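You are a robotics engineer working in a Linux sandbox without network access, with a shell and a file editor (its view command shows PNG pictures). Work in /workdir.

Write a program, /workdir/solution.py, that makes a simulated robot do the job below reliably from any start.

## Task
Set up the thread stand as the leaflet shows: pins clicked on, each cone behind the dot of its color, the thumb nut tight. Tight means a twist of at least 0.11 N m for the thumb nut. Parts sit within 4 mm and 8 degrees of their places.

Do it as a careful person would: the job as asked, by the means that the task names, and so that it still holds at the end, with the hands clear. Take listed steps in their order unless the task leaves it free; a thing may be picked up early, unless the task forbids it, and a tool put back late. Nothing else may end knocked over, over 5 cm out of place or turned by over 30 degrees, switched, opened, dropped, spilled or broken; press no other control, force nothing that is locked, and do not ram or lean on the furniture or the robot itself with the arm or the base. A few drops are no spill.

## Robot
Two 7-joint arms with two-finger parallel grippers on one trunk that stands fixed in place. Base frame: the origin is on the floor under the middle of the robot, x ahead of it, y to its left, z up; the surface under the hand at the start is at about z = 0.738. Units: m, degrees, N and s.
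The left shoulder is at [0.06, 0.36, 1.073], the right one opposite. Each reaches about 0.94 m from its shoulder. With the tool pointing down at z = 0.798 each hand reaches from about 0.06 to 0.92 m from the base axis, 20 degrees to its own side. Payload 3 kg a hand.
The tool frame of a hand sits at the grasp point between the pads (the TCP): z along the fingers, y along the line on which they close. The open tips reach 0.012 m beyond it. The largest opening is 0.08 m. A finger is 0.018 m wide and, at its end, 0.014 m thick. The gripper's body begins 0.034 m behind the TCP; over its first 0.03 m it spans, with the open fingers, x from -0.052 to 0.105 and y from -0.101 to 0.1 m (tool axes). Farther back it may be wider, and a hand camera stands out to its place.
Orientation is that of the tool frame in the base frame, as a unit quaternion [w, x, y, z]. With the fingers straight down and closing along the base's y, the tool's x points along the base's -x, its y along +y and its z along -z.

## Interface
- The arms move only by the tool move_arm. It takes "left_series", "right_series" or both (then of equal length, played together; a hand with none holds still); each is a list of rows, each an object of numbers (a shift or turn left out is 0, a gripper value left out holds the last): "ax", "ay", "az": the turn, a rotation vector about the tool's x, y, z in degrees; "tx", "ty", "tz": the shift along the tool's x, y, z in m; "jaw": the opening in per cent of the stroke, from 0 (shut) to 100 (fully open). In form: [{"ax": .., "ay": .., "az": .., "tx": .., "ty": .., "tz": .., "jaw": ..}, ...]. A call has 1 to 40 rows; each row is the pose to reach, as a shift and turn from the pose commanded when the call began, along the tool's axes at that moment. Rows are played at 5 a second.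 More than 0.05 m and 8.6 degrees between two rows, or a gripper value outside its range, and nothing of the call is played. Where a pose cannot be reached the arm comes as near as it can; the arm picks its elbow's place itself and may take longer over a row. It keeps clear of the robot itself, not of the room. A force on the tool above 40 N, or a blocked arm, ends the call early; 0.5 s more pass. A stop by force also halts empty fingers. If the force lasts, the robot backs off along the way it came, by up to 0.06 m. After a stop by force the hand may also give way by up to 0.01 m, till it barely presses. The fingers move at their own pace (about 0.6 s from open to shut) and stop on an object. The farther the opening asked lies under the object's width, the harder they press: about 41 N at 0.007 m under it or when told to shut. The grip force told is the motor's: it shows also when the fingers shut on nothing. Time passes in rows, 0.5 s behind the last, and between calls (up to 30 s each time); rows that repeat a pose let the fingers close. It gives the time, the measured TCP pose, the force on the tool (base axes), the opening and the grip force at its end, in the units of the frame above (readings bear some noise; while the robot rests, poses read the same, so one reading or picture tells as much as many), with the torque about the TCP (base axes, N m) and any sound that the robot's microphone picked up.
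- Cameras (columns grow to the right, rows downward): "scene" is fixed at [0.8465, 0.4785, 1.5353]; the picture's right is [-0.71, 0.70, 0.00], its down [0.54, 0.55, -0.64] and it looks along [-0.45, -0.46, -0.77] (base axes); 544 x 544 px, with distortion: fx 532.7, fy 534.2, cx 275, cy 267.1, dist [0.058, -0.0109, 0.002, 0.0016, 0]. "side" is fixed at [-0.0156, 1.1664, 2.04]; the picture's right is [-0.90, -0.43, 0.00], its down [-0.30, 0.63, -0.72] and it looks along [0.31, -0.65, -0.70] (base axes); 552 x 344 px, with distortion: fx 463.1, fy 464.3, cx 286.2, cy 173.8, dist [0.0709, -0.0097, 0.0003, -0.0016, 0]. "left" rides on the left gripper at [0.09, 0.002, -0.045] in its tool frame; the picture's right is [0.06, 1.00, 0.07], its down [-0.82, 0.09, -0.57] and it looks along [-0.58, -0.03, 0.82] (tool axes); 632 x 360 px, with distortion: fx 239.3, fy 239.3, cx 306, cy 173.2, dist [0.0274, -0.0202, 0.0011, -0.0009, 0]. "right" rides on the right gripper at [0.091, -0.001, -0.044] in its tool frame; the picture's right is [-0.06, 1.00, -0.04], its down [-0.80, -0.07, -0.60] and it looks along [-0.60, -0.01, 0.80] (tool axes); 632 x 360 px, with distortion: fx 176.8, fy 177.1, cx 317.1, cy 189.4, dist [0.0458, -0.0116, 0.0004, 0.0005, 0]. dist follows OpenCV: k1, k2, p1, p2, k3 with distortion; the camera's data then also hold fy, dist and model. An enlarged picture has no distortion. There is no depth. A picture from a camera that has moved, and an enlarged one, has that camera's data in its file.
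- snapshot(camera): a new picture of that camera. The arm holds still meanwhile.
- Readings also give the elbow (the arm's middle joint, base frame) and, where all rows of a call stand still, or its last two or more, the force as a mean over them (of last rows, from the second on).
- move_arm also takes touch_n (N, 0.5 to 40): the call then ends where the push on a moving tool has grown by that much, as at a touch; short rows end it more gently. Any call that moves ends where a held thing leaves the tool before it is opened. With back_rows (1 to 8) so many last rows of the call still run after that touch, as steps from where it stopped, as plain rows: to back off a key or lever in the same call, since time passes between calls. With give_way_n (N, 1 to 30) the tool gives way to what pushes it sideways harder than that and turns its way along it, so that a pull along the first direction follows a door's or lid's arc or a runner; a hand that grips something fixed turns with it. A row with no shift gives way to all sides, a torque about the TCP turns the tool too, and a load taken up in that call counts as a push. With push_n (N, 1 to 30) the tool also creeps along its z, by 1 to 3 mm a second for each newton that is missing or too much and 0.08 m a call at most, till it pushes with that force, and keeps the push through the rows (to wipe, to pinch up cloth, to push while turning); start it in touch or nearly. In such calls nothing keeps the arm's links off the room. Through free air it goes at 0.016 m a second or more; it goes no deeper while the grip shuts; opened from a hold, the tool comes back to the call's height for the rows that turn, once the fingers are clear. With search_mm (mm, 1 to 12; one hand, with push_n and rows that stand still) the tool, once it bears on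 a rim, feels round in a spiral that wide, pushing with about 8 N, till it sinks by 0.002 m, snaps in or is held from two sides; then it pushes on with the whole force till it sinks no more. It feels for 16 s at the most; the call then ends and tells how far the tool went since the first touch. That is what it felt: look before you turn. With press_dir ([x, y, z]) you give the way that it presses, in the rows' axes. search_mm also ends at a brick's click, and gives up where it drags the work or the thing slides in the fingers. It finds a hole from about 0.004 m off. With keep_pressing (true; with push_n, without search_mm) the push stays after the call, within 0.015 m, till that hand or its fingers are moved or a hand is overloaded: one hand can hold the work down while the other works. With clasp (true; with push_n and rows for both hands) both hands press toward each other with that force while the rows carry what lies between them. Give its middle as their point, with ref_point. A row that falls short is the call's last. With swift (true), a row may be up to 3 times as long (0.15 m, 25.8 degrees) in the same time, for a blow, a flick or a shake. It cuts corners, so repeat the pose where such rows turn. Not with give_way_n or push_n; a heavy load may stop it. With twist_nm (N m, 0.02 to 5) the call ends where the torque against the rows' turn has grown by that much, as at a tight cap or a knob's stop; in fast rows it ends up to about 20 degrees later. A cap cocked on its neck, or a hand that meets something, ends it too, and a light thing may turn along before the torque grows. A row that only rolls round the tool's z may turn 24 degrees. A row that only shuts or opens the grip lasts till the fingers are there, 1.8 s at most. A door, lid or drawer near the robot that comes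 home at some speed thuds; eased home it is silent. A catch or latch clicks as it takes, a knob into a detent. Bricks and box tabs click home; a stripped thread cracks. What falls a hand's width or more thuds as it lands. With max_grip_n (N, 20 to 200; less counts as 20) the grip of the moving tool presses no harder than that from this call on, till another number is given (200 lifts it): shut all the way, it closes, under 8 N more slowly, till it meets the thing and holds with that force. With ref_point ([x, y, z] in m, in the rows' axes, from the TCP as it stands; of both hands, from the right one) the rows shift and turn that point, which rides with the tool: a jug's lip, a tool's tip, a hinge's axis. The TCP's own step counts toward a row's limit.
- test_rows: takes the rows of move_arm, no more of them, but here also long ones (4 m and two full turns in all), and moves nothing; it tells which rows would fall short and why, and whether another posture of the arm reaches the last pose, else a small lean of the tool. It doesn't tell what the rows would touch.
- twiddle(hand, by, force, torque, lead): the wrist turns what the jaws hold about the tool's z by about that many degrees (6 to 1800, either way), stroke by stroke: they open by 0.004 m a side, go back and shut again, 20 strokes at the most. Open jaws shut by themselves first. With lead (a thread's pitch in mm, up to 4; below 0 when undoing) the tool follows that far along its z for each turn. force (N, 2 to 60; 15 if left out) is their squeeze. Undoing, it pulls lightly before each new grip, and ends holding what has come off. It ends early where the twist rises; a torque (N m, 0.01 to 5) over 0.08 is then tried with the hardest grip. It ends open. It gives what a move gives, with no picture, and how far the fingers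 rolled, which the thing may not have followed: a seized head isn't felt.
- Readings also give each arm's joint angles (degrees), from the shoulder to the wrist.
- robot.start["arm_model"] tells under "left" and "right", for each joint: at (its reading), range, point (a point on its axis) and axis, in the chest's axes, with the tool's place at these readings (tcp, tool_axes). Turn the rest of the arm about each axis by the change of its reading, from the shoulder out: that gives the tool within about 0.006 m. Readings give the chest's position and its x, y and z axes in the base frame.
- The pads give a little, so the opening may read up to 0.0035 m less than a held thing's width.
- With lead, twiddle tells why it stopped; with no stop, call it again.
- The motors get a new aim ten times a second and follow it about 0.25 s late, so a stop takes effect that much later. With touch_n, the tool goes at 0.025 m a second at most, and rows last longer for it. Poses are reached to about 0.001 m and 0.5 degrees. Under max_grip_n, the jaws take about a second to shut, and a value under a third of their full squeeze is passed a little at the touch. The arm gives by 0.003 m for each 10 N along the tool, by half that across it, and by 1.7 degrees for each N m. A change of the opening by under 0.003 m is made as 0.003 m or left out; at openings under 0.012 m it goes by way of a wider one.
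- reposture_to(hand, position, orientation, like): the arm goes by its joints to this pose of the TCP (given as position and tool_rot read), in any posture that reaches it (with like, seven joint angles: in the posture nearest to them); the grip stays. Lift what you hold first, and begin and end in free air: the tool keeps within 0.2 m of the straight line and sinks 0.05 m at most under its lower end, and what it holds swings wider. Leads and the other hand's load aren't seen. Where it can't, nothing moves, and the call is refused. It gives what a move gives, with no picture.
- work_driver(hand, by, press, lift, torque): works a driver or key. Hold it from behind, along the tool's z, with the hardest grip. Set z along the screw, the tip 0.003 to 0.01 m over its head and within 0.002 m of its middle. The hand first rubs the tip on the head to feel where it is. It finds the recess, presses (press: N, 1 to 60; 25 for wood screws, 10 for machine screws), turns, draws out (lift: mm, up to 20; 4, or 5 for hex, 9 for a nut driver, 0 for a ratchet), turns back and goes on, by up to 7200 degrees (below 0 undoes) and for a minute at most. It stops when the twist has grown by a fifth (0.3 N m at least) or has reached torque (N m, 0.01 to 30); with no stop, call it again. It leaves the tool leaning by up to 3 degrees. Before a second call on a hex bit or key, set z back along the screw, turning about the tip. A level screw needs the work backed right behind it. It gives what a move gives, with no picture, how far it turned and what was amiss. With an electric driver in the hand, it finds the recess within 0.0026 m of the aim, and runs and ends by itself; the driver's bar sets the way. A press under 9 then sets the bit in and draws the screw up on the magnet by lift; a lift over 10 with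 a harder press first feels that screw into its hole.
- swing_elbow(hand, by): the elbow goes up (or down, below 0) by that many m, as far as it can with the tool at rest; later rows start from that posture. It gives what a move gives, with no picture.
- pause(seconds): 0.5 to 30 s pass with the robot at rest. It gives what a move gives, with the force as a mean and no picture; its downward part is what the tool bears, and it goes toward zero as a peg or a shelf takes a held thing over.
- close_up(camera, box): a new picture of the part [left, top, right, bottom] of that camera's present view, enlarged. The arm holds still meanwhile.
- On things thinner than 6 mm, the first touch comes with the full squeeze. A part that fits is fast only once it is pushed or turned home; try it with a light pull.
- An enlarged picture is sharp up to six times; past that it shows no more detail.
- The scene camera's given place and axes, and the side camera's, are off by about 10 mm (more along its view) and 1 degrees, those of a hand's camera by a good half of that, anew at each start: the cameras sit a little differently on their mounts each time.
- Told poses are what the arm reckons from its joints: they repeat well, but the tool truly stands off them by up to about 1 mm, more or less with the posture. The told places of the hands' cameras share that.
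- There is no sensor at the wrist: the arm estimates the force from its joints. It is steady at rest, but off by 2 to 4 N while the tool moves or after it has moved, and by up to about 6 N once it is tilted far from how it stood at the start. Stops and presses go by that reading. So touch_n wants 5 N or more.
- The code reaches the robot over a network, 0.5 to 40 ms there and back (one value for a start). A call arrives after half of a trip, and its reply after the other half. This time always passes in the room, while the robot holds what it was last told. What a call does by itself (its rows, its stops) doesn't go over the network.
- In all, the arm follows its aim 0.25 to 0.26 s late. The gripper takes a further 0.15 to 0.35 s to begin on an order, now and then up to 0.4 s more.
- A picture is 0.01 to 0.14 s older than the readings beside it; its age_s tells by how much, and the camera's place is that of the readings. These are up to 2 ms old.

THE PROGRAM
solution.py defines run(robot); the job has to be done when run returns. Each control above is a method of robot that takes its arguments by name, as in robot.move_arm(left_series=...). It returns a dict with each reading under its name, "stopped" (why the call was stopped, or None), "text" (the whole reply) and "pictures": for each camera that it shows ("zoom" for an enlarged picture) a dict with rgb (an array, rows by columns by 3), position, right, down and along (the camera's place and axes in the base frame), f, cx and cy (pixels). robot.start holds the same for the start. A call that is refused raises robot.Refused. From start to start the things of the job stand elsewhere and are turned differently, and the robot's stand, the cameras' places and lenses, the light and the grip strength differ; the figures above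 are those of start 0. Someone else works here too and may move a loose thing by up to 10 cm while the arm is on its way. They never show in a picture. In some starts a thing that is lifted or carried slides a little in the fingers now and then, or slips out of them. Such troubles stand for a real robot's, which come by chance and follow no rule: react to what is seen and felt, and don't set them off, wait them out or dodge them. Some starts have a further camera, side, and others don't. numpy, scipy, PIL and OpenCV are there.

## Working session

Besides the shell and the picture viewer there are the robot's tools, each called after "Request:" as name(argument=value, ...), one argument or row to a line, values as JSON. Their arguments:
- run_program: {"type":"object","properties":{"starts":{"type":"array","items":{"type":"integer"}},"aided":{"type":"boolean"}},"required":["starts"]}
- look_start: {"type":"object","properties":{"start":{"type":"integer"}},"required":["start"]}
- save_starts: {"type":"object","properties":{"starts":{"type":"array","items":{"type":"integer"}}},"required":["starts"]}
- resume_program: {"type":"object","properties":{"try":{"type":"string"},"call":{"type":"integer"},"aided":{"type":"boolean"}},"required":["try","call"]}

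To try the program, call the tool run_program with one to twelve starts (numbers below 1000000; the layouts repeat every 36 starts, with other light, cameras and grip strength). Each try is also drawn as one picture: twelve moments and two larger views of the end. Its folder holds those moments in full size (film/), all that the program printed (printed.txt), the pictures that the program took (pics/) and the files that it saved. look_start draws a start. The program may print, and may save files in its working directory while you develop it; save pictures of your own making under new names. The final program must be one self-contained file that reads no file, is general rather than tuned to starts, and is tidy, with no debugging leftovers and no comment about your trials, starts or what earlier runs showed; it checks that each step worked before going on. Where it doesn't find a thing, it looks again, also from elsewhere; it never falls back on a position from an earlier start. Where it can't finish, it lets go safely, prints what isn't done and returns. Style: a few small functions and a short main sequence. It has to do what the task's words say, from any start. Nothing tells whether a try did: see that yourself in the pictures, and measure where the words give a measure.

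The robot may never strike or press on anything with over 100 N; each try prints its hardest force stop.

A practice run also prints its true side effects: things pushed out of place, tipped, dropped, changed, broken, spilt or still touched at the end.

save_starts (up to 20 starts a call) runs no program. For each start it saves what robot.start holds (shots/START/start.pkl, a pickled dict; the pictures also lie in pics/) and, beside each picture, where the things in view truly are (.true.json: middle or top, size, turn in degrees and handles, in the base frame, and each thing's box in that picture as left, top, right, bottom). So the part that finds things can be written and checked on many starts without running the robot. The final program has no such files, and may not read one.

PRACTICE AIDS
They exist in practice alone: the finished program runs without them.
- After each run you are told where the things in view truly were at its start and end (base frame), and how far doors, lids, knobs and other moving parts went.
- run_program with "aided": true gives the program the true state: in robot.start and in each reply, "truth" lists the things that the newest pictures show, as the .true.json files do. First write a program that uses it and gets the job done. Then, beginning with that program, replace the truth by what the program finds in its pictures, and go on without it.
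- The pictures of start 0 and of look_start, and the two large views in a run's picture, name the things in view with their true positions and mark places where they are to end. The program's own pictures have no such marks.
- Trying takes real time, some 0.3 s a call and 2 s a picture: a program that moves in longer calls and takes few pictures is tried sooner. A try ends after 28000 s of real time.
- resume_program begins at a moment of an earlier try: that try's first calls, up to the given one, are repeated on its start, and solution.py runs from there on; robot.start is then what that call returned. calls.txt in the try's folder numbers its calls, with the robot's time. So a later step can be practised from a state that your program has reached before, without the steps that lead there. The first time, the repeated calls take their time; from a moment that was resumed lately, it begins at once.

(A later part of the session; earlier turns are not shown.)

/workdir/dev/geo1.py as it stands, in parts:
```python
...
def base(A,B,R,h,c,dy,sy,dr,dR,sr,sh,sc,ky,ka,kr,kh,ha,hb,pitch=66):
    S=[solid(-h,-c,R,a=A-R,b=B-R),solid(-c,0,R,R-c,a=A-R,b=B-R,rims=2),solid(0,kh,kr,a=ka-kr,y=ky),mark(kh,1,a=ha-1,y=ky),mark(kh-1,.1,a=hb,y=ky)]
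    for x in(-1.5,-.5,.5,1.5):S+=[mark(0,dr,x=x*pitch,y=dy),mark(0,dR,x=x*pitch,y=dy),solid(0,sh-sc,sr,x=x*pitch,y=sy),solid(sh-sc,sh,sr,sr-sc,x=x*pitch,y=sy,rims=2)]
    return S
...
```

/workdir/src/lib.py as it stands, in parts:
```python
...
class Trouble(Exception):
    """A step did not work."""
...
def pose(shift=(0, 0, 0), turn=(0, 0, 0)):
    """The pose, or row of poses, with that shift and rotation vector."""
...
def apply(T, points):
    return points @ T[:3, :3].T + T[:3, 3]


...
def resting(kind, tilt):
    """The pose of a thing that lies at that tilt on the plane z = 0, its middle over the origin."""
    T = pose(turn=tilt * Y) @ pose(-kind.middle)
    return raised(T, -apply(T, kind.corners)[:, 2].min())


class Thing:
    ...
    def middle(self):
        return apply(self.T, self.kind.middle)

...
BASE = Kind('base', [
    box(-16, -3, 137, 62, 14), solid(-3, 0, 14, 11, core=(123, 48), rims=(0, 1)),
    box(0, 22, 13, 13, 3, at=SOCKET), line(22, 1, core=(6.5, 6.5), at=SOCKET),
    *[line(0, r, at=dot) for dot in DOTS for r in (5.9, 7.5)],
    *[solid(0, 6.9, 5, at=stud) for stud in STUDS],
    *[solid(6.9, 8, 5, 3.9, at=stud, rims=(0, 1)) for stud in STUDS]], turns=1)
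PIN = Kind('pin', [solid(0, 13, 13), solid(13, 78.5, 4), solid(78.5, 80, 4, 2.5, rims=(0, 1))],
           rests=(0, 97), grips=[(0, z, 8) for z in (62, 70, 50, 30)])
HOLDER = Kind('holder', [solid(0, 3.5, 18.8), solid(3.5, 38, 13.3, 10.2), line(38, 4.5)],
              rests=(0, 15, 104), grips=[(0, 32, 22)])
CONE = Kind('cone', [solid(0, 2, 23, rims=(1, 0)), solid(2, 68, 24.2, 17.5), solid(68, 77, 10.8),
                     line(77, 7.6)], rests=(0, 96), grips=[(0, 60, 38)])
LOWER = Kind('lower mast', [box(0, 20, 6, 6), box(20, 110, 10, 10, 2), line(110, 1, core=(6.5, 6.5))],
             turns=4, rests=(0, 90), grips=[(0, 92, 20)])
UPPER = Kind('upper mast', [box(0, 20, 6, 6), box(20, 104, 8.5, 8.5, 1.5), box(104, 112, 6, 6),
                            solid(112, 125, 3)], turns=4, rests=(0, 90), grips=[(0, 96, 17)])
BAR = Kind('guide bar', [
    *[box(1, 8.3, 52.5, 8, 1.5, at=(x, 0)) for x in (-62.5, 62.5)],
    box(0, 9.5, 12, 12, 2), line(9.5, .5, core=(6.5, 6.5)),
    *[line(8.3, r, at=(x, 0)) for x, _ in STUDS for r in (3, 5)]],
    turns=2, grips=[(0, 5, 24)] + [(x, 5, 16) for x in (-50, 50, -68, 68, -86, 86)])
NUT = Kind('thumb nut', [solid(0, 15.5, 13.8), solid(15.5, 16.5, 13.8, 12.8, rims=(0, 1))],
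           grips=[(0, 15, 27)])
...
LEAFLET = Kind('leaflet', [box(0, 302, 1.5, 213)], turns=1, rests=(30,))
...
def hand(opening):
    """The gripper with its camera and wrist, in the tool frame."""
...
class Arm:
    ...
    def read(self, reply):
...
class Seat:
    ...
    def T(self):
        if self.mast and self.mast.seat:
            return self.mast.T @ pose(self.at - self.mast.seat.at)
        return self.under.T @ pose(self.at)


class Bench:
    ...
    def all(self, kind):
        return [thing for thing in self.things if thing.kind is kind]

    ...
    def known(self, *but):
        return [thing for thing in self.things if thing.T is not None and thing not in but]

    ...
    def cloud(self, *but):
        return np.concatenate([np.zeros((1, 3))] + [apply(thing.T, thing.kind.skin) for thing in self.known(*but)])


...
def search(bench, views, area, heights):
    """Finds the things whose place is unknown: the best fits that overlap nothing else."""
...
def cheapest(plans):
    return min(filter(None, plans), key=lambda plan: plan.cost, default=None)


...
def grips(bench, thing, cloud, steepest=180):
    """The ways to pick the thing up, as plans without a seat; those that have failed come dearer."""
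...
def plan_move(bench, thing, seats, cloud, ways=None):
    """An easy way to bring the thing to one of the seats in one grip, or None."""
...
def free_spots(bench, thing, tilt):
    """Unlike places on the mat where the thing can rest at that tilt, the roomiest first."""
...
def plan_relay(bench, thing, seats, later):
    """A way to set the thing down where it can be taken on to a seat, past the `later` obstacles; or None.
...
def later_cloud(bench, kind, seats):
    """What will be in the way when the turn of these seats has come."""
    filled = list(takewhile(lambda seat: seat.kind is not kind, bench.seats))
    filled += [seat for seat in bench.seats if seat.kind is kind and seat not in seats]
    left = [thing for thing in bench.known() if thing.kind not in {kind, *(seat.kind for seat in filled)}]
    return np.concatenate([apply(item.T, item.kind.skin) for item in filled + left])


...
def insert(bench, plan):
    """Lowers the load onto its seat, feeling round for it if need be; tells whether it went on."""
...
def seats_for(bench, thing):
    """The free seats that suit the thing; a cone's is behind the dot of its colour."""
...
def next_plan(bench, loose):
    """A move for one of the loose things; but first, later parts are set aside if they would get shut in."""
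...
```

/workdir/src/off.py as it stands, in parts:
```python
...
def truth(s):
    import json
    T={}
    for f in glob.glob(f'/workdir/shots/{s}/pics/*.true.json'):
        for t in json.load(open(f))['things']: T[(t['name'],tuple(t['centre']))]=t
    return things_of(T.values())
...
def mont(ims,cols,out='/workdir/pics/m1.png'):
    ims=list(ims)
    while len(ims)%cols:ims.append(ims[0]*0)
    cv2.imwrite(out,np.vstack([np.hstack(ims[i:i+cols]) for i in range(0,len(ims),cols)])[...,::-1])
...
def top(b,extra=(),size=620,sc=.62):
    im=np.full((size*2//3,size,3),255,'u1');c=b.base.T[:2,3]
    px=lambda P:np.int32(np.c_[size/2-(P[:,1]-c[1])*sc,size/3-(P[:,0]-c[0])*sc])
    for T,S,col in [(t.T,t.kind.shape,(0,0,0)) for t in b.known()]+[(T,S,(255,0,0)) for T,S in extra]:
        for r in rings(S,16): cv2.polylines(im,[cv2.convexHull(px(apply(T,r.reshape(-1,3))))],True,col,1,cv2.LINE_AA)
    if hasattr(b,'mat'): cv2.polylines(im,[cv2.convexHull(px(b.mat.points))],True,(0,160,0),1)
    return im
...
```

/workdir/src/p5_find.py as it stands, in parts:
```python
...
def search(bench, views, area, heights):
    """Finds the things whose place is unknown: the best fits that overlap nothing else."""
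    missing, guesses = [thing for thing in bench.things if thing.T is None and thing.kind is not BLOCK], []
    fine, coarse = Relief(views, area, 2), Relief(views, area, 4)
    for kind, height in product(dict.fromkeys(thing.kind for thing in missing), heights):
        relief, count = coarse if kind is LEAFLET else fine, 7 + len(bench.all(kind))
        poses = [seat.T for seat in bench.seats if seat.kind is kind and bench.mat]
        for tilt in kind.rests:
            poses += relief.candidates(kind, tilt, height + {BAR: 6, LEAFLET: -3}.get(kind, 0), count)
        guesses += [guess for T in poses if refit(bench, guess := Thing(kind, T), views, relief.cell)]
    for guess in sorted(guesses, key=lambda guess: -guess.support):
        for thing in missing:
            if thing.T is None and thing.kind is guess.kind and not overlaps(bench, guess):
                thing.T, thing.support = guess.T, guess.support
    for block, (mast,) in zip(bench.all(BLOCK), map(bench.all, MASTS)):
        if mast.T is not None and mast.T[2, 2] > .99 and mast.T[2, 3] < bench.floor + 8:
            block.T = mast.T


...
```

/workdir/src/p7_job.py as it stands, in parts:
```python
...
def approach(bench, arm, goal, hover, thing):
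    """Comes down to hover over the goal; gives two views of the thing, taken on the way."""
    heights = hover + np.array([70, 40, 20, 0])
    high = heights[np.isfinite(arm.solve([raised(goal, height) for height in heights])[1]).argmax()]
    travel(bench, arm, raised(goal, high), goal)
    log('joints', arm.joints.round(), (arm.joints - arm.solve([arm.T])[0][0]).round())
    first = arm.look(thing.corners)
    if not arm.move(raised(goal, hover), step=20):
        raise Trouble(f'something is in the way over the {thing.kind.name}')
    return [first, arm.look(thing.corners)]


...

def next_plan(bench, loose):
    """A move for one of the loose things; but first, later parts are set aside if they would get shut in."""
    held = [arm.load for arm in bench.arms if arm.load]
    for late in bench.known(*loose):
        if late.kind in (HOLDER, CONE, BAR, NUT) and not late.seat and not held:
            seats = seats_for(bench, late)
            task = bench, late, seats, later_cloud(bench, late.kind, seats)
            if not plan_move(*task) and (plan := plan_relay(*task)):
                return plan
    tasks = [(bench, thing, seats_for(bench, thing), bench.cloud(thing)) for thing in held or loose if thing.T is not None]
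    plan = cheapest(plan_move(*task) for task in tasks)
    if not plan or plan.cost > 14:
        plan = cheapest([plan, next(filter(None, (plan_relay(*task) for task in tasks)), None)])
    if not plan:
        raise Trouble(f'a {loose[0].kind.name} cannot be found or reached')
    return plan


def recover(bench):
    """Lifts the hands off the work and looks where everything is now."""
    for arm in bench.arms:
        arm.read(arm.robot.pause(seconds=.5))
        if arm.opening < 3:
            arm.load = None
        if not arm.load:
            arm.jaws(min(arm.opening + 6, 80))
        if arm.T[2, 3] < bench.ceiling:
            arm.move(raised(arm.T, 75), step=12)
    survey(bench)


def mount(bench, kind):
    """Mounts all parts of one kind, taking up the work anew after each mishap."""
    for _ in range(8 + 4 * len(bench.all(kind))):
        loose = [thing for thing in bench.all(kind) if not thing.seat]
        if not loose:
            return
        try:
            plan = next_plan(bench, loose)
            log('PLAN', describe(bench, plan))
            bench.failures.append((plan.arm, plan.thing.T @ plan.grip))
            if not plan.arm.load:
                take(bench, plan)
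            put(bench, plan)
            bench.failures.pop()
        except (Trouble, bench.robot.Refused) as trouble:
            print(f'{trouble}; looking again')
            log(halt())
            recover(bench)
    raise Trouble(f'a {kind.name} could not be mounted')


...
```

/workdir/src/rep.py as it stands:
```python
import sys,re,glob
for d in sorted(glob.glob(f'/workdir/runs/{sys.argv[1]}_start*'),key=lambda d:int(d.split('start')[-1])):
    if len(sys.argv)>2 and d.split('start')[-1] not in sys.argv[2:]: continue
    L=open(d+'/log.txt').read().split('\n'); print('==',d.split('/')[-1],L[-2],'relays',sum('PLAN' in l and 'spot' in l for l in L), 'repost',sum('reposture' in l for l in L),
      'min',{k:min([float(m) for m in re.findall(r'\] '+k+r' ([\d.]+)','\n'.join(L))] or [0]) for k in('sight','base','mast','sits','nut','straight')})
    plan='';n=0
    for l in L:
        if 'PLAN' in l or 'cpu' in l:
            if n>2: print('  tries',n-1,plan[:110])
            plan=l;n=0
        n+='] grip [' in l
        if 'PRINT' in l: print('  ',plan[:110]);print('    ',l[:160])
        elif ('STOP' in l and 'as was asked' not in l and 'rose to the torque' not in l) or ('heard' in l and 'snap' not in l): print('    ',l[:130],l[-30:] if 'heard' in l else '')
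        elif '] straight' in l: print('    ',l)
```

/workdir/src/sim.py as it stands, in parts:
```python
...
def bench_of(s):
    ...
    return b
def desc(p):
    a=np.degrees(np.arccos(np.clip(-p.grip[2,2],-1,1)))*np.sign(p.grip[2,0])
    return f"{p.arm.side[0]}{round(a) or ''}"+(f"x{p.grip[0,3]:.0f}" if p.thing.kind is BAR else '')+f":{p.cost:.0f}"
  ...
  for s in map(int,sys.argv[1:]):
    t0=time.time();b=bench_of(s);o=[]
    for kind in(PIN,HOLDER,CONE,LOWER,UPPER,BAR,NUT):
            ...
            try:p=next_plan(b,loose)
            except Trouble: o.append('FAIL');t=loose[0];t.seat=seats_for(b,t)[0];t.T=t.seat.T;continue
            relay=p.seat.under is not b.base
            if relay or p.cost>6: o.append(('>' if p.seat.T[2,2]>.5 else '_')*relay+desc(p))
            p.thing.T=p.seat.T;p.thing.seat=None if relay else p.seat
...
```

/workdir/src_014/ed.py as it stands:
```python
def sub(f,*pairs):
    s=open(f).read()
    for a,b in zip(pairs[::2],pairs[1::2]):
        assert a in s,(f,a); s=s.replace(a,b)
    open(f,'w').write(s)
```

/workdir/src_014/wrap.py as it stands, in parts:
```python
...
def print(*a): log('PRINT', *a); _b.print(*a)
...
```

```bash
cd /workdir/src; grep "PLAN pin" ../runs/016_start5/log.txt | cut -c1-150; cat > /tmp/a.py <<'EOF'
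import sys; sys.path.insert(0,'/workdir/src')
from sim import *
print([ (s,[t.middle[:2].round().tolist() for t in truth(s) if t.kind is BASE][0]) for s in range(36) if [t.middle[1] for t in truth(s) if t.kind is BASE][0]>350])
b=bench_of(5)
while 1:
    loose=[t for t in b.all(PIN) if not t.seat]
    try:p=next_plan(b,loose)
    except Trouble: break
    relay=p.seat.under is not b.base; print(desc(p),p.thing.middle,p.seat.at)
    p.thing.T=p.seat.T;p.thing.seat=None if relay else p.seat
t=loose[0]; seats=seats_for(b,t); cl=b.cloud(t); print(t.middle,[s.at for s in seats])
ways=sorted(grips(b,t,cl),key=lambda w:w.cost); print([desc(w) for w in ways])
lairs=list(islice(free_spots(b,t,97),160)); print(len(lairs))
print(''.join(str(bool(plan_move(b,t,[s],cl,ways[:16]))+2*bool(plan_move(b,s.under,seats,cl))) for s in lairs))
mont([top(b,[(s.T,PIN.shape) for s in lairs[:40]])],1)
EOF
python /tmp/a.py
```

```text
[155|c139|v66] PLAN pin [533. 104. 780.] left lean -0 grip [ 0. 0. 62.] open 19 cost 3 -> [ 99 -18 0]
[217|c164|v73] PLAN pin [638. 222. 750.] left lean -97 grip [-7.2 -0. 61.1] open 19 cost 14 -> ('spot', ([483., 57., 753.]))
[251|c185|v80] PLAN pin [502. 23. 748.] left lean -60 grip [-9.6 0. 60.8] open 19 cost 9 -> [ 33 -18 0]
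[288|c211|v87] PLAN pin [577. 141. 751.] left lean -85 grip [-9.8 0. 28.6] open 19 cost 31 -> ('spot', ([483., 57., 753.]))
[321|c233|v94] PLAN pin [503. 21. 748.] left lean -60 grip [-9.7 -0. 60.8] open 19 cost 9 -> [-33 -18 0]
[358|c259|v101] PLAN pin [708. 303. 749.] left lean -97 grip [-3. -0. 29.6] open 19 cost 14 -> ('spot', ([483., 57., 754.]))
[391|c281|v108] PLAN pin [501. 22. 748.] left lean -60 grip [-9.8 -0. 60.8] open 19 cost 9 -> [-99 -18 0]
[(9, [481.0, 533.0]), (19, [591.0, 372.0])]
l:3 [532.86 103.95 779.99] [ 99 -18   0]
l-97:13 [638.39 221.82 749.95] [0 0 0]
l-60:9 [487.78 -19.46 749.09] [ 33 -18   0]
l-97:14 [707.72 302.69 749.26] [0 0 0]
l-60:9 [487.78 -19.46 749.09] [-33 -18   0]
[577.34 141.24 751.06] [array([-99, -18,   0])]
[]
132
222022022020002200002220222020002000200202222020000200002002220002000000222200020002000000002220000002220220020202000222220000200220
```

View /workdir/pics/m1.png

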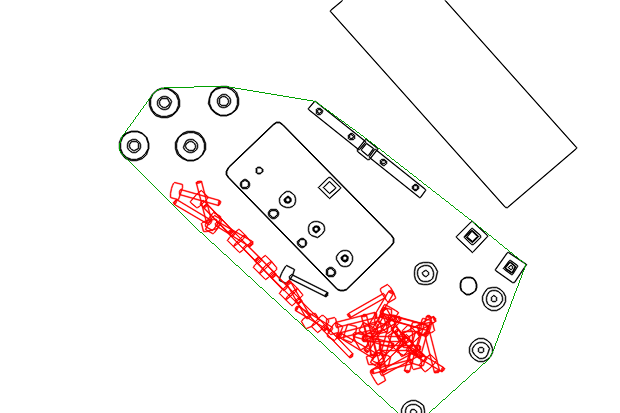

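```bash
cd /workdir/src; cat > /tmp/e.py <<'EOF'
import sys,re; sys.path.insert(0,'/workdir/src')
from ed import sub
s=open('p7_job.py').read(); a=s.index('def next_plan'); b=s.index('def recover')
s=s[:a]+'''def plan_ahead(bench, loose):
    """A move that sets aside a part which would be shut in when its turn comes, or None."""
    for late in bench.known(*loose):
        if late.kind in (HOLDER, CONE, BAR, NUT) and not late.seat:
            seats = seats_for(bench, late)
            task = bench, late, seats, later_cloud(bench, late.kind, seats)
            if not plan_move(*task) and (plan := plan_relay(*task)):
                return plan
    return None


def plan_easiest(bench, things):
    """A move that mounts one of the things, or brings it to where it can be mounted from; or None."""
    tasks = [(bench, thing, seats_for(bench, thing), bench.cloud(thing)) for thing in things]
    plan = cheapest(plan_move(*task) for task in tasks)
    if plan and plan.cost < 14:
        return plan
    return cheapest([plan, next(filter(None, (plan_relay(*task) for task in tasks)), None)])


def next_plan(bench, kind):
    """The next move for this kind of part; those that its mounted fellows would shut in go first."""
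    loose = [thing for thing in bench.known() if thing.kind is kind and not thing.seat]
    if held := [arm.load for arm in bench.arms if arm.load]:
        plan = plan_easiest(bench, held)
    else:
        full = later_cloud(bench, kind, [])
        urgent = [thing for thing in loose if all(way.cost > 12 for way in grips(bench, thing, full))]
        plan = plan_ahead(bench, loose) or plan_easiest(bench, urgent) or plan_easiest(bench, loose)
    if not plan:
        raise Trouble(f'a {kind.name} cannot be found or reached')
    return plan


'''+s[b:]
open('p7_job.py','w').write(s)
sub('p7_job.py',"""        loose = [thing for thing in bench.all(kind) if not thing.seat]
        if not loose:
            return
""","""        if all(thing.seat for thing in bench.all(kind)):
            return
""","next_plan(bench, loose)","next_plan(bench, kind)")
s=open('sim.py').read()
s=s.replace('next_plan(b,loose)','next_plan(b,kind)').replace("t0=time.time();b=bench_of(s)","t0=time.time();b=bench_of(s) if s<1000 else random_bench(s)").replace("if int(re.search(r'start(\\d+)',f)[1])%36==s","if int(re.search(r'start(\\d+)',f)[1])==s and len(glob.glob(os.path.dirname(f)+'/scene_*'))>5").replace("o.append('FAIL')","o.append('FAIL-'+kind.name)")
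s=s.replace("def desc(p):",'''def area(b): return b.base.T@pose(turn=Z*180*(b.base.T[0,1]<0))
def random_bench(seed):
    r=np.random.default_rng(seed)
    while True:
        a,b=(bench_of(int(k)) for k in r.integers(36,size=2)); L,=b.all(LEAFLET)
        if L.T is None: c=bench_of(int(r.choice([0,1,2,3,4,5,6,7,9,11,12,23]))); L.T=area(b)@inv(area(c))@c.all(LEAFLET)[0].T
        if cdist(apply(L.T,LEAFLET.skin)[:,:2],b.cloud(L)[:,:2]).min()<10: continue
        M=area(a)@pose([*r.normal(size=2)*12,0],r.normal()*4*Z)@inv(area(b)); M[2,3]=0
        for t in b.known(): t.T=M@t.T
        for t in b.all(PIN):
            old=t.T
            for _ in range(30):
                t.T=pose([*apply(old,PIN.middle)[:2],b.floor],r.uniform(0,360)*Z)@resting(PIN,97*(r.random()<.65))
                if cdist(apply(t.T,PIN.skin)[:,:2],b.cloud(t)[:,:2]).min()>12: break
            else: t.T=old
        b.mat=ConvexHull(b.cloud(L)[1:,:2]);b.supports=apply(b.all(BAR)[0].T,BAR.skin)
        b.workers=[x for x in b.arms if norm(x.shoulder-b.base.middle)<930]
        if max(min(norm(x.shoulder-t.middle) for x in b.arms) for t in b.known(L))<950: return b
def desc(p):''')
open('sim.py','w').write(s)
EOF
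python /tmp/e.py; ../build.sh wrap.py; export OMP_NUM_THREADS=1 OPENBLAS_NUM_THREADS=1; (python sim.py 5 $(seq 1000 2 1059) > /tmp/a.txt 2>&1 & python sim.py 59 $(seq 1001 2 1059) > /tmp/b.txt 2>&1; wait) ; cat /tmp/a.txt /tmp/b.txt | sort -n | tr -d '|' | tr -s ' ' | grep -E "FAIL|^5|Error|:[2-9][0-9] "
```

```text
Still running in the background as job /tmp/bash_jobs.1000/cd76ee4311ae (pid 18477).
```

```bash
cat /tmp/bash_jobs.1000/cd76ee4311ae/std*; cat /tmp/a.txt /tmp/b.txt | wc -l
```

```text
5 _r85:19 l-60:9 _l-97:14 l-60:9 _l-97:14 l-60:9 l:8 rx50:7 51s
59 _l-110:18 l-52:10 _l-97:18 l-52:10 _l110:20 l-60:11 l15:6 l15:6 l45:7 l-30x-50:9 35s
1003 >r:8 l15:6 l-52:12 _l110:21 l-52:13 l15:6 l30:6 l-30x50:8 42s
1005 _r-85:18 l-60:11 FAIL-holder lx50:8 40s
1008 >r30x-86:19 r-52:10 _r-97:20 l-52:13 FAIL-thumb nut 72s
1014 l-52:9 _l-72:20 l-60:11 rx50:7 39s
1015 >rx-68:23 l-52:11 r-52:12 r-30:8 rx-50:6 30s
1023 _l-85:20 l-60:10 _l97:21 l-52:11 _l110:19 l-60:10 l15:6 l45:7 l45:8 l-30x50:7 31s
1024 l-52:10 _l-97:16 l-52:11 _r97:15 r-52:10 l-30:6 FAIL-guide bar 101s
1031 _l-110:17 l-60:9 _l-97:16 r-60:11 _l125:20 l-60:11 35s
1032 l-60:9 l-52:12 r-30:6 FAIL-holder r15:6 lx68:9 27s
1039 l-52:9 r-52:9 l-60:12 r-30:7 FAIL-holder l-30x68:10 31s
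1040 _l97:20 l15:6 l-52:12 _r-97:19 l-52:13 l15:6 r:7 l-30x-86:11 41s
1044 l-52:11 _l-85:20 l-52:11 l15:6 l45:7 l-15x68:8 29s
1046 l-60:9 _r-97:21 r-52:12 r:7 lx-86:8 32s
62
```

```bash
cd /workdir/src; cat > fails.py <<'EOF'
from sim import *
ims=[]
for s in map(int,sys.argv[1:]):
    b=bench_of(s) if s<1000 else random_bench(s)
    try:
        for kind in(PIN,HOLDER,CONE,LOWER,UPPER,BAR,NUT):
            while (loose:=[t for t in b.all(kind) if not t.seat and t.T is not None]):
                p=next_plan(b,kind); p.thing.T=p.seat.T;p.thing.seat=None if p.seat.under is not b.base else p.seat
    except Trouble:
        t=loose[0]; g=sorted(grips(b,t,b.cloud(t)),key=lambda w:w.cost); g0=sorted(grips(b,t,b.cloud(*b.things)),key=lambda w:w.cost)
        print(s,kind.name,t.middle.round(),[round(norm(a.shoulder-t.middle)) for a in b.arms],[a.side for a in b.workers],[desc(x) for x in g],'free',[desc(x) for x in g0],'noleaf',[desc(x) for x in grips(b,t,b.cloud(t,*b.all(LEAFLET)))])
        ims.append(top(b,[(t.T@w.grip,hand(w.opening)) for w in (g or g0)[:1]]+[(t.T,t.kind.shape)],420,.42))
mont(ims,3)
EOF
timeout 560 python fails.py 1005 1008 1024 1032 1039
```

```text
1005 holder [ 849. -191.  775.] [1008, 860] ['left', 'right'] [] free ['r-15:2', 'r15:2', 'r30:3', 'r-30:3', 'r45:3', 'r55:4'] noleaf []
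1008 thumb nut [ 798. -299.  759.] [1038, 804] ['left', 'right'] ['r:1'] free ['r:1'] noleaf ['r:1']
1024 guide bar [885.   7. 767.] [948, 954] ['left', 'right'] [] free ['r-30x-50:7', 'r-30x-68:7', 'r-30x-86:8', 'r-15x-86:8', 'r45x-68:9', 'r45x-86:9'] noleaf []
1032 holder [851. -76. 773.] [952, 893] ['left', 'right'] [] free ['r15:3', 'r-15:3', 'r-30:3', 'r30:3', 'r45:4', 'r55:4'] noleaf []
1039 holder [ 786. -200.  773.] [965, 802] ['left', 'right'] [] free ['r:1', 'r-15:2', 'r15:2', 'r30:3', 'r-30:3', 'r45:3', 'r55:3'] noleaf ['r15:7', 'r-15:7']
```

View /workdir/pics/m1.png

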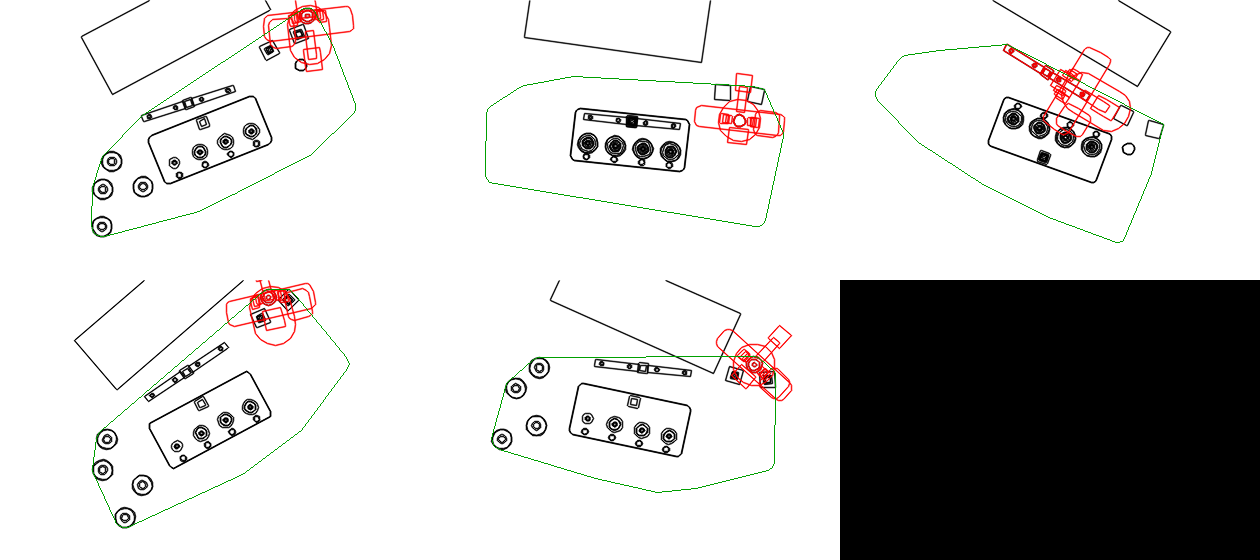

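```bash
cd /workdir/src; cat > /tmp/e.py <<'EOF'
import sys,re; sys.path.insert(0,'/workdir/src')
from ed import sub
s=open('p7_job.py').read(); a=s.index('def plan_ahead'); b=s.index('def recover')
s=s[:a]+'''def plan_aside(bench, things, anyway=False):
    """A move that sets aside one of the things if it would be shut in when its turn comes; or None."""
    for thing in things:
        seats = seats_for(bench, thing)
        task = bench, thing, seats, later_cloud(bench, thing.kind, seats)
        if (anyway or not plan_move(*task)) and (plan := plan_relay(*task)):
            return plan
    return None


def plan_easiest(bench, things):
    """A move that mounts one of the things, or brings it to where it can be mounted from; or None."""
    tasks = [(bench, thing, seats_for(bench, thing), bench.cloud(thing)) for thing in things]
    plan = cheapest(plan_move(*task) for task in tasks)
    if plan and plan.cost < 14:
        return plan
    return cheapest([plan, next(filter(None, (plan_relay(*task) for task in tasks)), None)])


def next_plan(bench, kind):
    """The next move for this kind of part, or None. What would get shut in goes first, what is in the way last."""
    if held := [arm.load for arm in bench.arms if arm.load]:
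        return plan_easiest(bench, held)
    loose = [thing for thing in bench.known() if thing.kind.grips and not thing.seat]
    due, others = [thing for thing in loose if thing.kind is kind], [thing for thing in loose if thing.kind is not kind]
    full = later_cloud(bench, kind, [])
    urgent = [thing for thing in due if all(way.cost > 12 for way in grips(bench, thing, full))]
    near = [other for reach in (80, 130) for other in others if any(norm(other.middle - t.middle) < reach for t in due)]
    return (plan_aside(bench, others) or plan_easiest(bench, urgent) or plan_easiest(bench, due)
            or plan_aside(bench, near, anyway=True))


'''+s[b:]
open('p7_job.py','w').write(s)
sub('p7_job.py',"""            plan = next_plan(bench, kind)
""","""            if not (plan := next_plan(bench, kind)):
                raise Trouble(f'a {kind.name} cannot be found or reached')
""","something is in the way over the","the hand was stopped over the")
sub('p5_find.py',"        if mast.T is not None and mast.T[2, 2] > .99 and mast.T[2, 3] < bench.floor + 8:\n","        if block.T is None:\n")
sub('sim.py',"""            try:p=next_plan(b,kind)
            except Trouble:""","""            p=next_plan(b,kind)
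            if not p:""","o.append(('>' if","o.append(p.thing.kind.name[:3]*(p.thing.kind is not kind)+('>' if")
sub('fails.py','except Trouble','except AttributeError')
EOF
python /tmp/e.py; ../build.sh wrap.py; export OMP_NUM_THREADS=1 OPENBLAS_NUM_THREADS=1; (timeout 500 python sim.py 1005 1039 & timeout 500 python sim.py 1032 23; wait)
```

```text
1032 | l-60:9 l-52:12 | r-30:6 low>r15:8 upp>r-15:7 r-15:8 | | | | lx68:9 | 41s
1005 | _r-85:18 l-60:11 | low>r:5 r-15:6 | | | | lx50:8 | 41s
1039 | l-52:9 r-52:9 l-60:12 | r-30:7 low>r:6 r-30:9 | | | | l-30x68:10 | 36s
23 | l-60:10 _l97:15 r-60:11 _l-97:16 l-52:10 | r:7 | >l55:12 | | | rx-50:7 | 87s
```

Request:
run_program(
  starts=[7,8,10,13,16,19,20,23],
  aided=true,
)

```text
start 7: the program ran to its end; ended at 1281 s after 734 calls; force stops 0; side effects: none; picture: runs/021_start7/film.png
truly, at the start (base frame, m): thread stand base middle [0.669, 0.035, 0.765], turned -130.0 degrees; cone holder middle [0.367, -0.113, 0.764], turned -91.0 degrees; red thread cone middle [0.858, 0.173, 0.783], turned 154.0 degrees; cone holder middle [0.398, -0.184, 0.764], turned 1.0 degrees; blue thread cone middle [0.74, 0.317, 0.783], turned -70.0 degrees; cone holder middle [0.542, -0.145, 0.764], turned 178.0 degrees; yellow thread cone middle [0.823, 0.257, 0.783], turned 10.0 degrees; cone holder middle [0.48, -0.234, 0.764], turned -159.0 degrees; black thread cone middle [0.766, 0.213, 0.783], turned 83.0 degrees; lower mast middle [0.644, -0.217, 0.801], turned -114.0 degrees; upper mast middle [0.599, -0.283, 0.809], turned 46.0 degrees; thread guide bar middle [0.751, -0.06, 0.756], turned 30.0 degrees; spool pin middle [0.626, 0.175, 0.754], turned 75.0 degrees; spool pin middle [0.596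, 0.116, 0.754], turned -62.0 degrees; spool pin middle [0.559, 0.07, 0.754], turned -4.0 degrees; spool pin middle [0.447, -0.057, 0.754], turned 159.0 degrees
truly, at the end (base frame, m): thread stand base middle [0.669, 0.035, 0.765], turned -130.0 degrees; cone holder middle [0.677, 0.072, 0.795], turned 150.0 degrees; red thread cone middle [0.719, 0.121, 0.818], turned 34.0 degrees; cone holder middle [0.72, 0.122, 0.795], turned 46.0 degrees; blue thread cone middle [0.678, 0.072, 0.818], turned -55.0 degrees; cone holder middle [0.592, -0.029, 0.795], turned 72.0 degrees; yellow thread cone middle [0.634, 0.022, 0.819], turned -36.0 degrees; cone holder middle [0.634, 0.021, 0.795], turned 22.0 degrees; black thread cone middle [0.591, -0.029, 0.818], turned 173.0 degrees; lower mast middle [0.703, 0.007, 0.82], turned -133.0 degrees; upper mast middle [0.703, 0.007, 0.918], turned -39.0 degrees; thread guide bar middle [0.703, 0.007, 0.965], turned 47.0 degrees; spool pin middle [0.677, 0.072, 0.803], turned 109.0 degrees; spool pin middle [0.719, 0.122, 0.803], turned 96.0 degrees; spool pin middle [0.634, 0.021, 0.803], turned 112.0 degrees; spool pin middle [0.592, -0.029, 0.803], turned -84.0 degrees
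the pin did not come up; looking again

start 8: the program ran to its end; ended at 1038 s after 600 calls; force stops 0; side effects: none; picture: runs/021_start8/film.png
truly, at the start (base frame, m): thread stand base middle [0.609, 0.076, 0.769], turned -131.0 degrees; cone holder middle [0.514, -0.13, 0.768], turned -164.0 degrees; red thread cone middle [0.703, 0.363, 0.788], turned -23.0 degrees; cone holder middle [0.364, 0.001, 0.768], turned -173.0 degrees; blue thread cone middle [0.746, 0.222, 0.788], turned 13.0 degrees; cone holder middle [0.33, -0.071, 0.768], turned -30.0 degrees; yellow thread cone middle [0.682, 0.283, 0.788], turned 116.0 degrees; cone holder middle [0.414, -0.204, 0.768], turned -159.0 degrees; black thread cone middle [0.778, 0.323, 0.788], turned -30.0 degrees; lower mast middle [0.581, -0.18, 0.805], turned 47.0 degrees; upper mast middle [0.537, -0.248, 0.813], turned 67.0 degrees; thread guide bar middle [0.689, 0.008, 0.762], turned 48.0 degrees; spool pin middle [0.572, 0.268, 0.759], turned 42.0 degrees; spool pin middle [0.499, 0.185, 0.789], turned -111.0 degrees; spool pin middle [0.457, 0.12, 0.758], turned 132.0 degrees; spool pin middle [0.449, 0.062, 0.789], turned -37.0 degrees
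truly, at the end (base frame, m): thread stand base middle [0.609, 0.076, 0.769], turned -131.0 degrees; cone holder middle [0.531, 0.013, 0.799], turned 61.0 degrees; red thread cone middle [0.66, 0.162, 0.823], turned -53.0 degrees; cone holder middle [0.617, 0.113, 0.8], turned -128.0 degrees; blue thread cone middle [0.616, 0.113, 0.823], turned 13.0 degrees; cone holder middle [0.66, 0.162, 0.8], turned -164.0 degrees; yellow thread cone middle [0.573, 0.063, 0.823], turned -4.0 degrees; cone holder middle [0.573, 0.063, 0.799], turned 20.0 degrees; black thread cone middle [0.531, 0.014, 0.823], turned 165.0 degrees; lower mast middle [0.642, 0.047, 0.824], turned 50.0 degrees; upper mast middle [0.642, 0.047, 0.922], turned -37.0 degrees; thread guide bar middle [0.642, 0.047, 0.969], turned 48.0 degrees; spool pin middle [0.574, 0.063, 0.808], turned 124.0 degrees; spool pin middle [0.617, 0.113, 0.808], turned -94.0 degrees; spool pin middle [0.531, 0.013, 0.808], turned -70.0 degrees; spool pin middle [0.66, 0.163, 0.808], turned 7.0 degrees

start 10: the program ran to its end; ended at 1132 s after 650 calls; force stops 0; side effects: none; picture: runs/021_start10/film.png
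truly, at the start (base frame, m): thread stand base middle [0.518, 0.298, 0.766], turned -108.0 degrees; cone holder middle [0.338, 0.091, 0.765], turned -11.0 degrees; red thread cone middle [0.613, 0.507, 0.785], turned -141.0 degrees; cone holder middle [0.319, 0.023, 0.765], turned -5.0 degrees; blue thread cone middle [0.503, 0.556, 0.785], turned -58.0 degrees; cone holder middle [0.497, 0.005, 0.765], turned -35.0 degrees; yellow thread cone middle [0.559, 0.633, 0.785], turned 24.0 degrees; cone holder middle [0.398, 0.326, 0.765], turned 8.0 degrees; black thread cone middle [0.478, 0.614, 0.785], turned -50.0 degrees; lower mast middle [0.612, 0.087, 0.802], turned 83.0 degrees; upper mast middle [0.603, 0.008, 0.81], turned 83.0 degrees; thread guide bar middle [0.646, 0.327, 0.759], turned -107.0 degrees; spool pin middle [0.403, 0.469, 0.755], turned -126.0 degrees; spool pin middle [0.391, 0.395, 0.786], turned -10.0 degrees; spool pin middle [0.361, 0.258, 0.755], turned -145.0 degrees; spool pin middle [0.356, 0.163, 0.755], turned -176.0 degrees
truly, at the end (base frame, m): thread stand base middle [0.518, 0.298, 0.766], turned -108.0 degrees; cone holder middle [0.491, 0.272, 0.796], turned -27.0 degrees; red thread cone middle [0.531, 0.397, 0.82], turned -156.0 degrees; cone holder middle [0.511, 0.334, 0.796], turned 40.0 degrees; blue thread cone middle [0.511, 0.334, 0.82], turned -103.0 degrees; cone holder middle [0.53, 0.397, 0.796], turned 41.0 degrees; yellow thread cone middle [0.491, 0.272, 0.82], turned -36.0 degrees; cone holder middle [0.471, 0.208, 0.796], turned -23.0 degrees; black thread cone middle [0.47, 0.209, 0.82], turned -170.0 degrees; lower mast middle [0.56, 0.285, 0.821], turned 162.0 degrees; upper mast middle [0.56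, 0.285, 0.919], turned -105.0 degrees; thread guide bar middle [0.56, 0.285, 0.966], turned -110.0 degrees; spool pin middle [0.511, 0.335, 0.804], turned -92.0 degrees; spool pin middle [0.531, 0.397, 0.804], turned -26.0 degrees; spool pin middle [0.491, 0.272, 0.804], turned -32.0 degrees; spool pin middle [0.471, 0.209, 0.804], turned -63.0 degrees
it found no way there; nothing moved; looking again

start 13: the program ran to its end; ended at 1047 s after 583 calls; force stops 0; side effects: none; picture: runs/021_start13/film.png
truly, at the start (base frame, m): thread stand base middle [0.699, 0.11, 0.772], turned -131.0 degrees; cone holder middle [0.568, -0.064, 0.771], turned 61.0 degrees; red thread cone middle [0.921, 0.315, 0.79], turned -116.0 degrees; cone holder middle [0.403, 0.003, 0.771], turned -93.0 degrees; blue thread cone middle [0.811, 0.374, 0.79], turned 18.0 degrees; cone holder middle [0.59, -0.282, 0.768], turned -143.0 degrees; yellow thread cone middle [0.882, 0.214, 0.79], turned -88.0 degrees; cone holder middle [0.52, 0.066, 0.771], turned -29.0 degrees; black thread cone middle [0.81, 0.269, 0.79], turned -37.0 degrees; lower mast middle [0.649, -0.149, 0.808], turned -44.0 degrees; upper mast middle [0.597, -0.21, 0.816], turned -44.0 degrees; thread guide bar middle [0.771, 0.014, 0.762], turned -119.0 degrees; spool pin middle [0.651, 0.26, 0.792], turned 111.0 degrees; spool pin middle [0.599, 0.219, 0.792], turned 60.0 degrees; spool pin middle [0.587, 0.16, 0.761], turned 161.0 degrees; spool pin middle [0.52, 0.123, 0.792], turned -11.0 degrees
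truly, at the end (base frame, m): thread stand base middle [0.701, 0.11, 0.772], turned -130.0 degrees; cone holder middle [0.666, 0.096, 0.802], turned 62.0 degrees; red thread cone middle [0.751, 0.196, 0.826], turned 139.0 degrees; cone holder middle [0.751, 0.196, 0.802], turned 162.0 degrees; blue thread cone middle [0.709, 0.146, 0.826], turned 19.0 degrees; cone holder middle [0.709, 0.147, 0.802], turned -5.0 degrees; yellow thread cone middle [0.667, 0.096, 0.825], turned -177.0 degrees; cone holder middle [0.623, 0.046, 0.802], turned -164.0 degrees; black thread cone middle [0.623, 0.047, 0.825], turned -22.0 degrees; lower mast middle [0.734, 0.081, 0.827], turned 49.0 degrees; upper mast middle [0.734, 0.081, 0.925], turned -128.0 degrees; thread guide bar middle [0.734, 0.081, 0.972], turned -133.0 degrees; spool pin middle [0.623, 0.046, 0.81], turned -55.0 degrees; spool pin middle [0.666, 0.096, 0.81], turned -86.0 degrees; spool pin middle [0.751, 0.197, 0.81], turned -178.0 degrees; spool pin middle [0.709, 0.146, 0.81], turned -133.0 degrees

start 16: the program ran to its end; ended at 1121 s after 609 calls; force stops 0; side effects: none; picture: runs/021_start16/film.png
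truly, at the start (base frame, m): thread stand base middle [0.633, -0.102, 0.771], turned -145.0 degrees; cone holder middle [0.456, -0.191, 0.77], turned 174.0 degrees; red thread cone middle [0.834, 0.126, 0.79], turned -79.0 degrees; cone holder middle [0.342, -0.207, 0.77], turned 59.0 degrees; blue thread cone middle [0.88, 0.015, 0.79], turned -139.0 degrees; cone holder middle [0.562, -0.265, 0.77], turned -97.0 degrees; yellow thread cone middle [0.852, -0.056, 0.79], turned 87.0 degrees; cone holder middle [0.499, -0.252, 0.77], turned 34.0 degrees; black thread cone middle [0.791, 0.04, 0.79], turned -68.0 degrees; lower mast middle [0.515, -0.332, 0.807], turned -45.0 degrees; upper mast middle [0.449, -0.378, 0.815], turned -46.0 degrees; thread guide bar middle [0.687, -0.208, 0.764], turned 42.0 degrees; spool pin middle [0.67, 0.085, 0.761], turned 41.0 degrees; spool pin middle [0.566, 0.036, 0.791], turned 35.0 degrees; spool pin middle [0.523, -0.015, 0.761], turned 171.0 degrees; spool pin middle [0.459, -0.065, 0.761], turned 106.0 degrees
truly, at the end (base frame, m): thread stand base middle [0.633, -0.102, 0.771], turned -145.0 degrees; cone holder middle [0.649, -0.068, 0.801], turned 25.0 degrees; red thread cone middle [0.703, -0.03, 0.825], turned -109.0 degrees; cone holder middle [0.596, -0.106, 0.802], turned -32.0 degrees; blue thread cone middle [0.65, -0.069, 0.825], turned 176.0 degrees; cone holder middle [0.542, -0.145, 0.801], turned 82.0 degrees; yellow thread cone middle [0.594, -0.107, 0.825], turned -93.0 degrees; cone holder middle [0.703, -0.029, 0.802], turned 3.0 degrees; black thread cone middle [0.542, -0.145, 0.825], turned -68.0 degrees; lower mast middle [0.659, -0.138, 0.826], turned 32.0 degrees; upper mast middle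 [0.659, -0.138, 0.924], turned -54.0 degrees; thread guide bar middle [0.659, -0.138, 0.971], turned 33.0 degrees; spool pin middle [0.65, -0.068, 0.81], turned 107.0 degrees; spool pin middle [0.703, -0.03, 0.81], turned -145.0 degrees; spool pin middle [0.596, -0.106, 0.81], turned -70.0 degrees; spool pin middle [0.542, -0.144, 0.81], turned -55.0 degrees

start 19: the program ran to its end; ended at 969 s after 535 calls; force stops 0; side effects: none; picture: runs/021_start19/film.png
truly, at the start (base frame, m): thread stand base middle [0.591, 0.372, 0.772], turned -99.0 degrees; cone holder middle [0.669, 0.229, 0.771], turned 83.0 degrees; red thread cone middle [0.699, 0.584, 0.79], turned 90.0 degrees; cone holder middle [0.399, 0.136, 0.771], turned -160.0 degrees; blue thread cone middle [0.531, 0.72, 0.79], turned -41.0 degrees; cone holder middle [0.508, 0.16, 0.771], turned -139.0 degrees; yellow thread cone middle [0.62, 0.665, 0.79], turned 96.0 degrees; cone holder middle [0.499, 0.092, 0.771], turned -6.0 degrees; black thread cone middle [0.572, 0.586, 0.79], turned 136.0 degrees; lower mast middle [0.657, 0.077, 0.808], turned 162.0 degrees; upper mast middle [0.669, 0.156, 0.815], turned -108.0 degrees; thread guide bar middle [0.706, 0.373, 0.765], turned -99.0 degrees; spool pin middle [0.477, 0.564, 0.761], turned -107.0 degrees; spool pin middle [0.453, 0.476, 0.761], turned -100.0 degrees; spool pin middle [0.447, 0.43, 0.761], turned 25.0 degrees; spool pin middle [0.418, 0.297, 0.76], turned 144.0 degrees
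truly, at the end (base frame, m): thread stand base middle [0.591, 0.372, 0.772], turned -99.0 degrees; cone holder middle [0.588, 0.473, 0.802], turned 84.0 degrees; red thread cone middle [0.589, 0.473, 0.825], turned -45.0 degrees; cone holder middle [0.558, 0.278, 0.802], turned -116.0 degrees; blue thread cone middle [0.578, 0.408, 0.825], turned -70.0 degrees; cone holder middle [0.568, 0.343, 0.802], turned -80.0 degrees; yellow thread cone middle [0.567, 0.343, 0.825], turned -84.0 degrees; cone holder middle [0.579, 0.408, 0.802], turned 10.0 degrees; black thread cone middle [0.557, 0.279, 0.825], turned 120.0 degrees; lower mast middle [0.634, 0.366, 0.827], turned 169.0 degrees; upper mast middle [0.634, 0.366, 0.924], turned 171.0 degrees; thread guide bar middle [0.634, 0.366, 0.972], turned -102.0 degrees; spool pin middle [0.589, 0.473, 0.81], turned 66.0 degrees; spool pin middle [0.558, 0.278, 0.81], turned 142.0 degrees; spool pin middle [0.568, 0.343, 0.81], turned 141.0 degrees; spool pin middle [0.578, 0.408, 0.81], turned 153.0 degrees

start 20: the program ran to its end; ended at 1209 s after 702 calls; force stops 0; side effects: none; picture: runs/021_start20/film.png
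truly, at the start (base frame, m): thread stand base middle [0.697, 0.008, 0.773], turned -110.0 degrees; cone holder middle [0.582, -0.371, 0.769], turned 142.0 degrees; red thread cone middle [0.849, 0.22, 0.791], turned -88.0 degrees; cone holder middle [0.374, -0.099, 0.769], turned -154.0 degrees; blue thread cone middle [0.787, 0.286, 0.791], turned 52.0 degrees; cone holder middle [0.569, -0.114, 0.772], turned 6.0 degrees; yellow thread cone middle [0.771, 0.183, 0.791], turned -126.0 degrees; cone holder middle [0.657, -0.332, 0.769], turned -180.0 degrees; black thread cone middle [0.856, 0.156, 0.791], turned -166.0 degrees; lower mast middle [0.649, -0.244, 0.809], turned 45.0 degrees; upper mast middle [0.602, -0.309, 0.817], turned 135.0 degrees; thread guide bar middle [0.772, -0.067, 0.766], turned 69.0 degrees; spool pin middle [0.649, 0.204, 0.762], turned 23.0 degrees; spool pin middle [0.602, 0.128, 0.762], turned -49.0 degrees; spool pin middle [0.529, 0.038, 0.762], turned 106.0 degrees; spool pin middle [0.461, -0.067, 0.762], turned -131.0 degrees
truly, at the end (base frame, m): thread stand base middle [0.697, 0.008, 0.773], turned -110.0 degrees; cone holder middle [0.691, 0.045, 0.803], turned 110.0 degrees; red thread cone middle [0.715, 0.106, 0.827], turned -118.0 degrees; cone holder middle [0.714, 0.107, 0.803], turned 53.0 degrees; blue thread cone middle [0.691, 0.045, 0.826], turned 98.0 degrees; cone holder middle [0.647, -0.079, 0.804], turned -40.0 degrees; yellow thread cone middle [0.669, -0.018, 0.827], turned 129.0 degrees; cone holder middle [0.669, -0.017, 0.803], turned 101.0 degrees; black thread cone middle [0.648, -0.078, 0.827], turned 134.0 degrees; lower mast middle [0.739, -0.007, 0.828], turned 66.0 degrees; upper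 mast middle [0.739, -0.007, 0.926], turned 68.0 degrees; thread guide bar middle [0.739, -0.007, 0.973], turned 69.0 degrees; spool pin middle [0.714, 0.107, 0.811], turned 131.0 degrees; spool pin middle [0.669, -0.017, 0.811], turned 133.0 degrees; spool pin middle [0.691, 0.045, 0.811], turned 116.0 degrees; spool pin middle [0.647, -0.079, 0.812], turned -110.0 degrees
the thumb nut has been moved; looking again

start 23: the program ran to its end; ended at 1382 s after 785 calls; force stops 0; side effects: none; picture: runs/021_start23/film.png
truly, at the start (base frame, m): thread stand base middle [0.68, -0.07, 0.773], turned -136.0 degrees; cone holder middle [0.43, -0.319, 0.772], turned -61.0 degrees; red thread cone middle [0.795, 0.083, 0.791], turned -144.0 degrees; cone holder middle [0.383, -0.145, 0.772], turned -125.0 degrees; blue thread cone middle [0.858, -0.039, 0.791], turned 133.0 degrees; cone holder middle [0.418, -0.047, 0.772], turned -170.0 degrees; yellow thread cone middle [0.916, 0.064, 0.791], turned -8.0 degrees; cone holder middle [0.329, -0.157, 0.772], turned -55.0 degrees; black thread cone middle [0.87, 0.162, 0.791], turned -50.0 degrees; lower mast middle [0.55, -0.31, 0.809], turned -47.0 degrees; upper mast middle [0.483, -0.354, 0.816], turned 33.0 degrees; thread guide bar middle [0.736, -0.194, 0.766], turned -147.0 degrees; spool pin middle [0.73, 0.115, 0.762], turned -42.0 degrees; spool pin middle [0.641, 0.064, 0.762], turned -167.0 degrees; spool pin middle [0.564, 0.027, 0.793], turned 164.0 degrees; spool pin middle [0.498, -0.046, 0.762], turned -165.0 degrees
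truly, at the end (base frame, m): thread stand base middle [0.68, -0.07, 0.773], turned -136.0 degrees; cone holder middle [0.643, -0.08, 0.803], turned -93.0 degrees; red thread cone middle [0.739, 0.012, 0.826], turned -39.0 degrees; cone holder middle [0.691, -0.034, 0.803], turned -139.0 degrees; blue thread cone middle [0.691, -0.034, 0.826], turned -175.0 degrees; cone holder middle [0.597, -0.125, 0.803], turned 153.0 degrees; yellow thread cone middle [0.643, -0.08, 0.826], turned -71.0 degrees; cone holder middle [0.739, 0.012, 0.803], turned -55.0 degrees; black thread cone middle [0.598, -0.125, 0.826], turned -57.0 degrees; lower mast middle [0.71, -0.102, 0.828], turned -50.0 degrees; upper mast middle [0.71, -0.102, 0.925], turned -48.0 degrees; thread guide bar middle [0.71, -0.102, 0.973], turned -138.0 degrees; spool pin middle [0.739, 0.012, 0.811], turned 70.0 degrees; spool pin middle [0.643, -0.08, 0.811], turned 119.0 degrees; spool pin middle [0.691, -0.034, 0.811], turned 152.0 degrees; spool pin middle [0.596, -0.126, 0.811], turned -121.0 degrees
the hand was stopped over the base; looking again
the left hand was stopped on its way; looking again
```

```bash
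cd /workdir/src; python rep.py 020 | cut -c1-190
```

```text
(no output)
```

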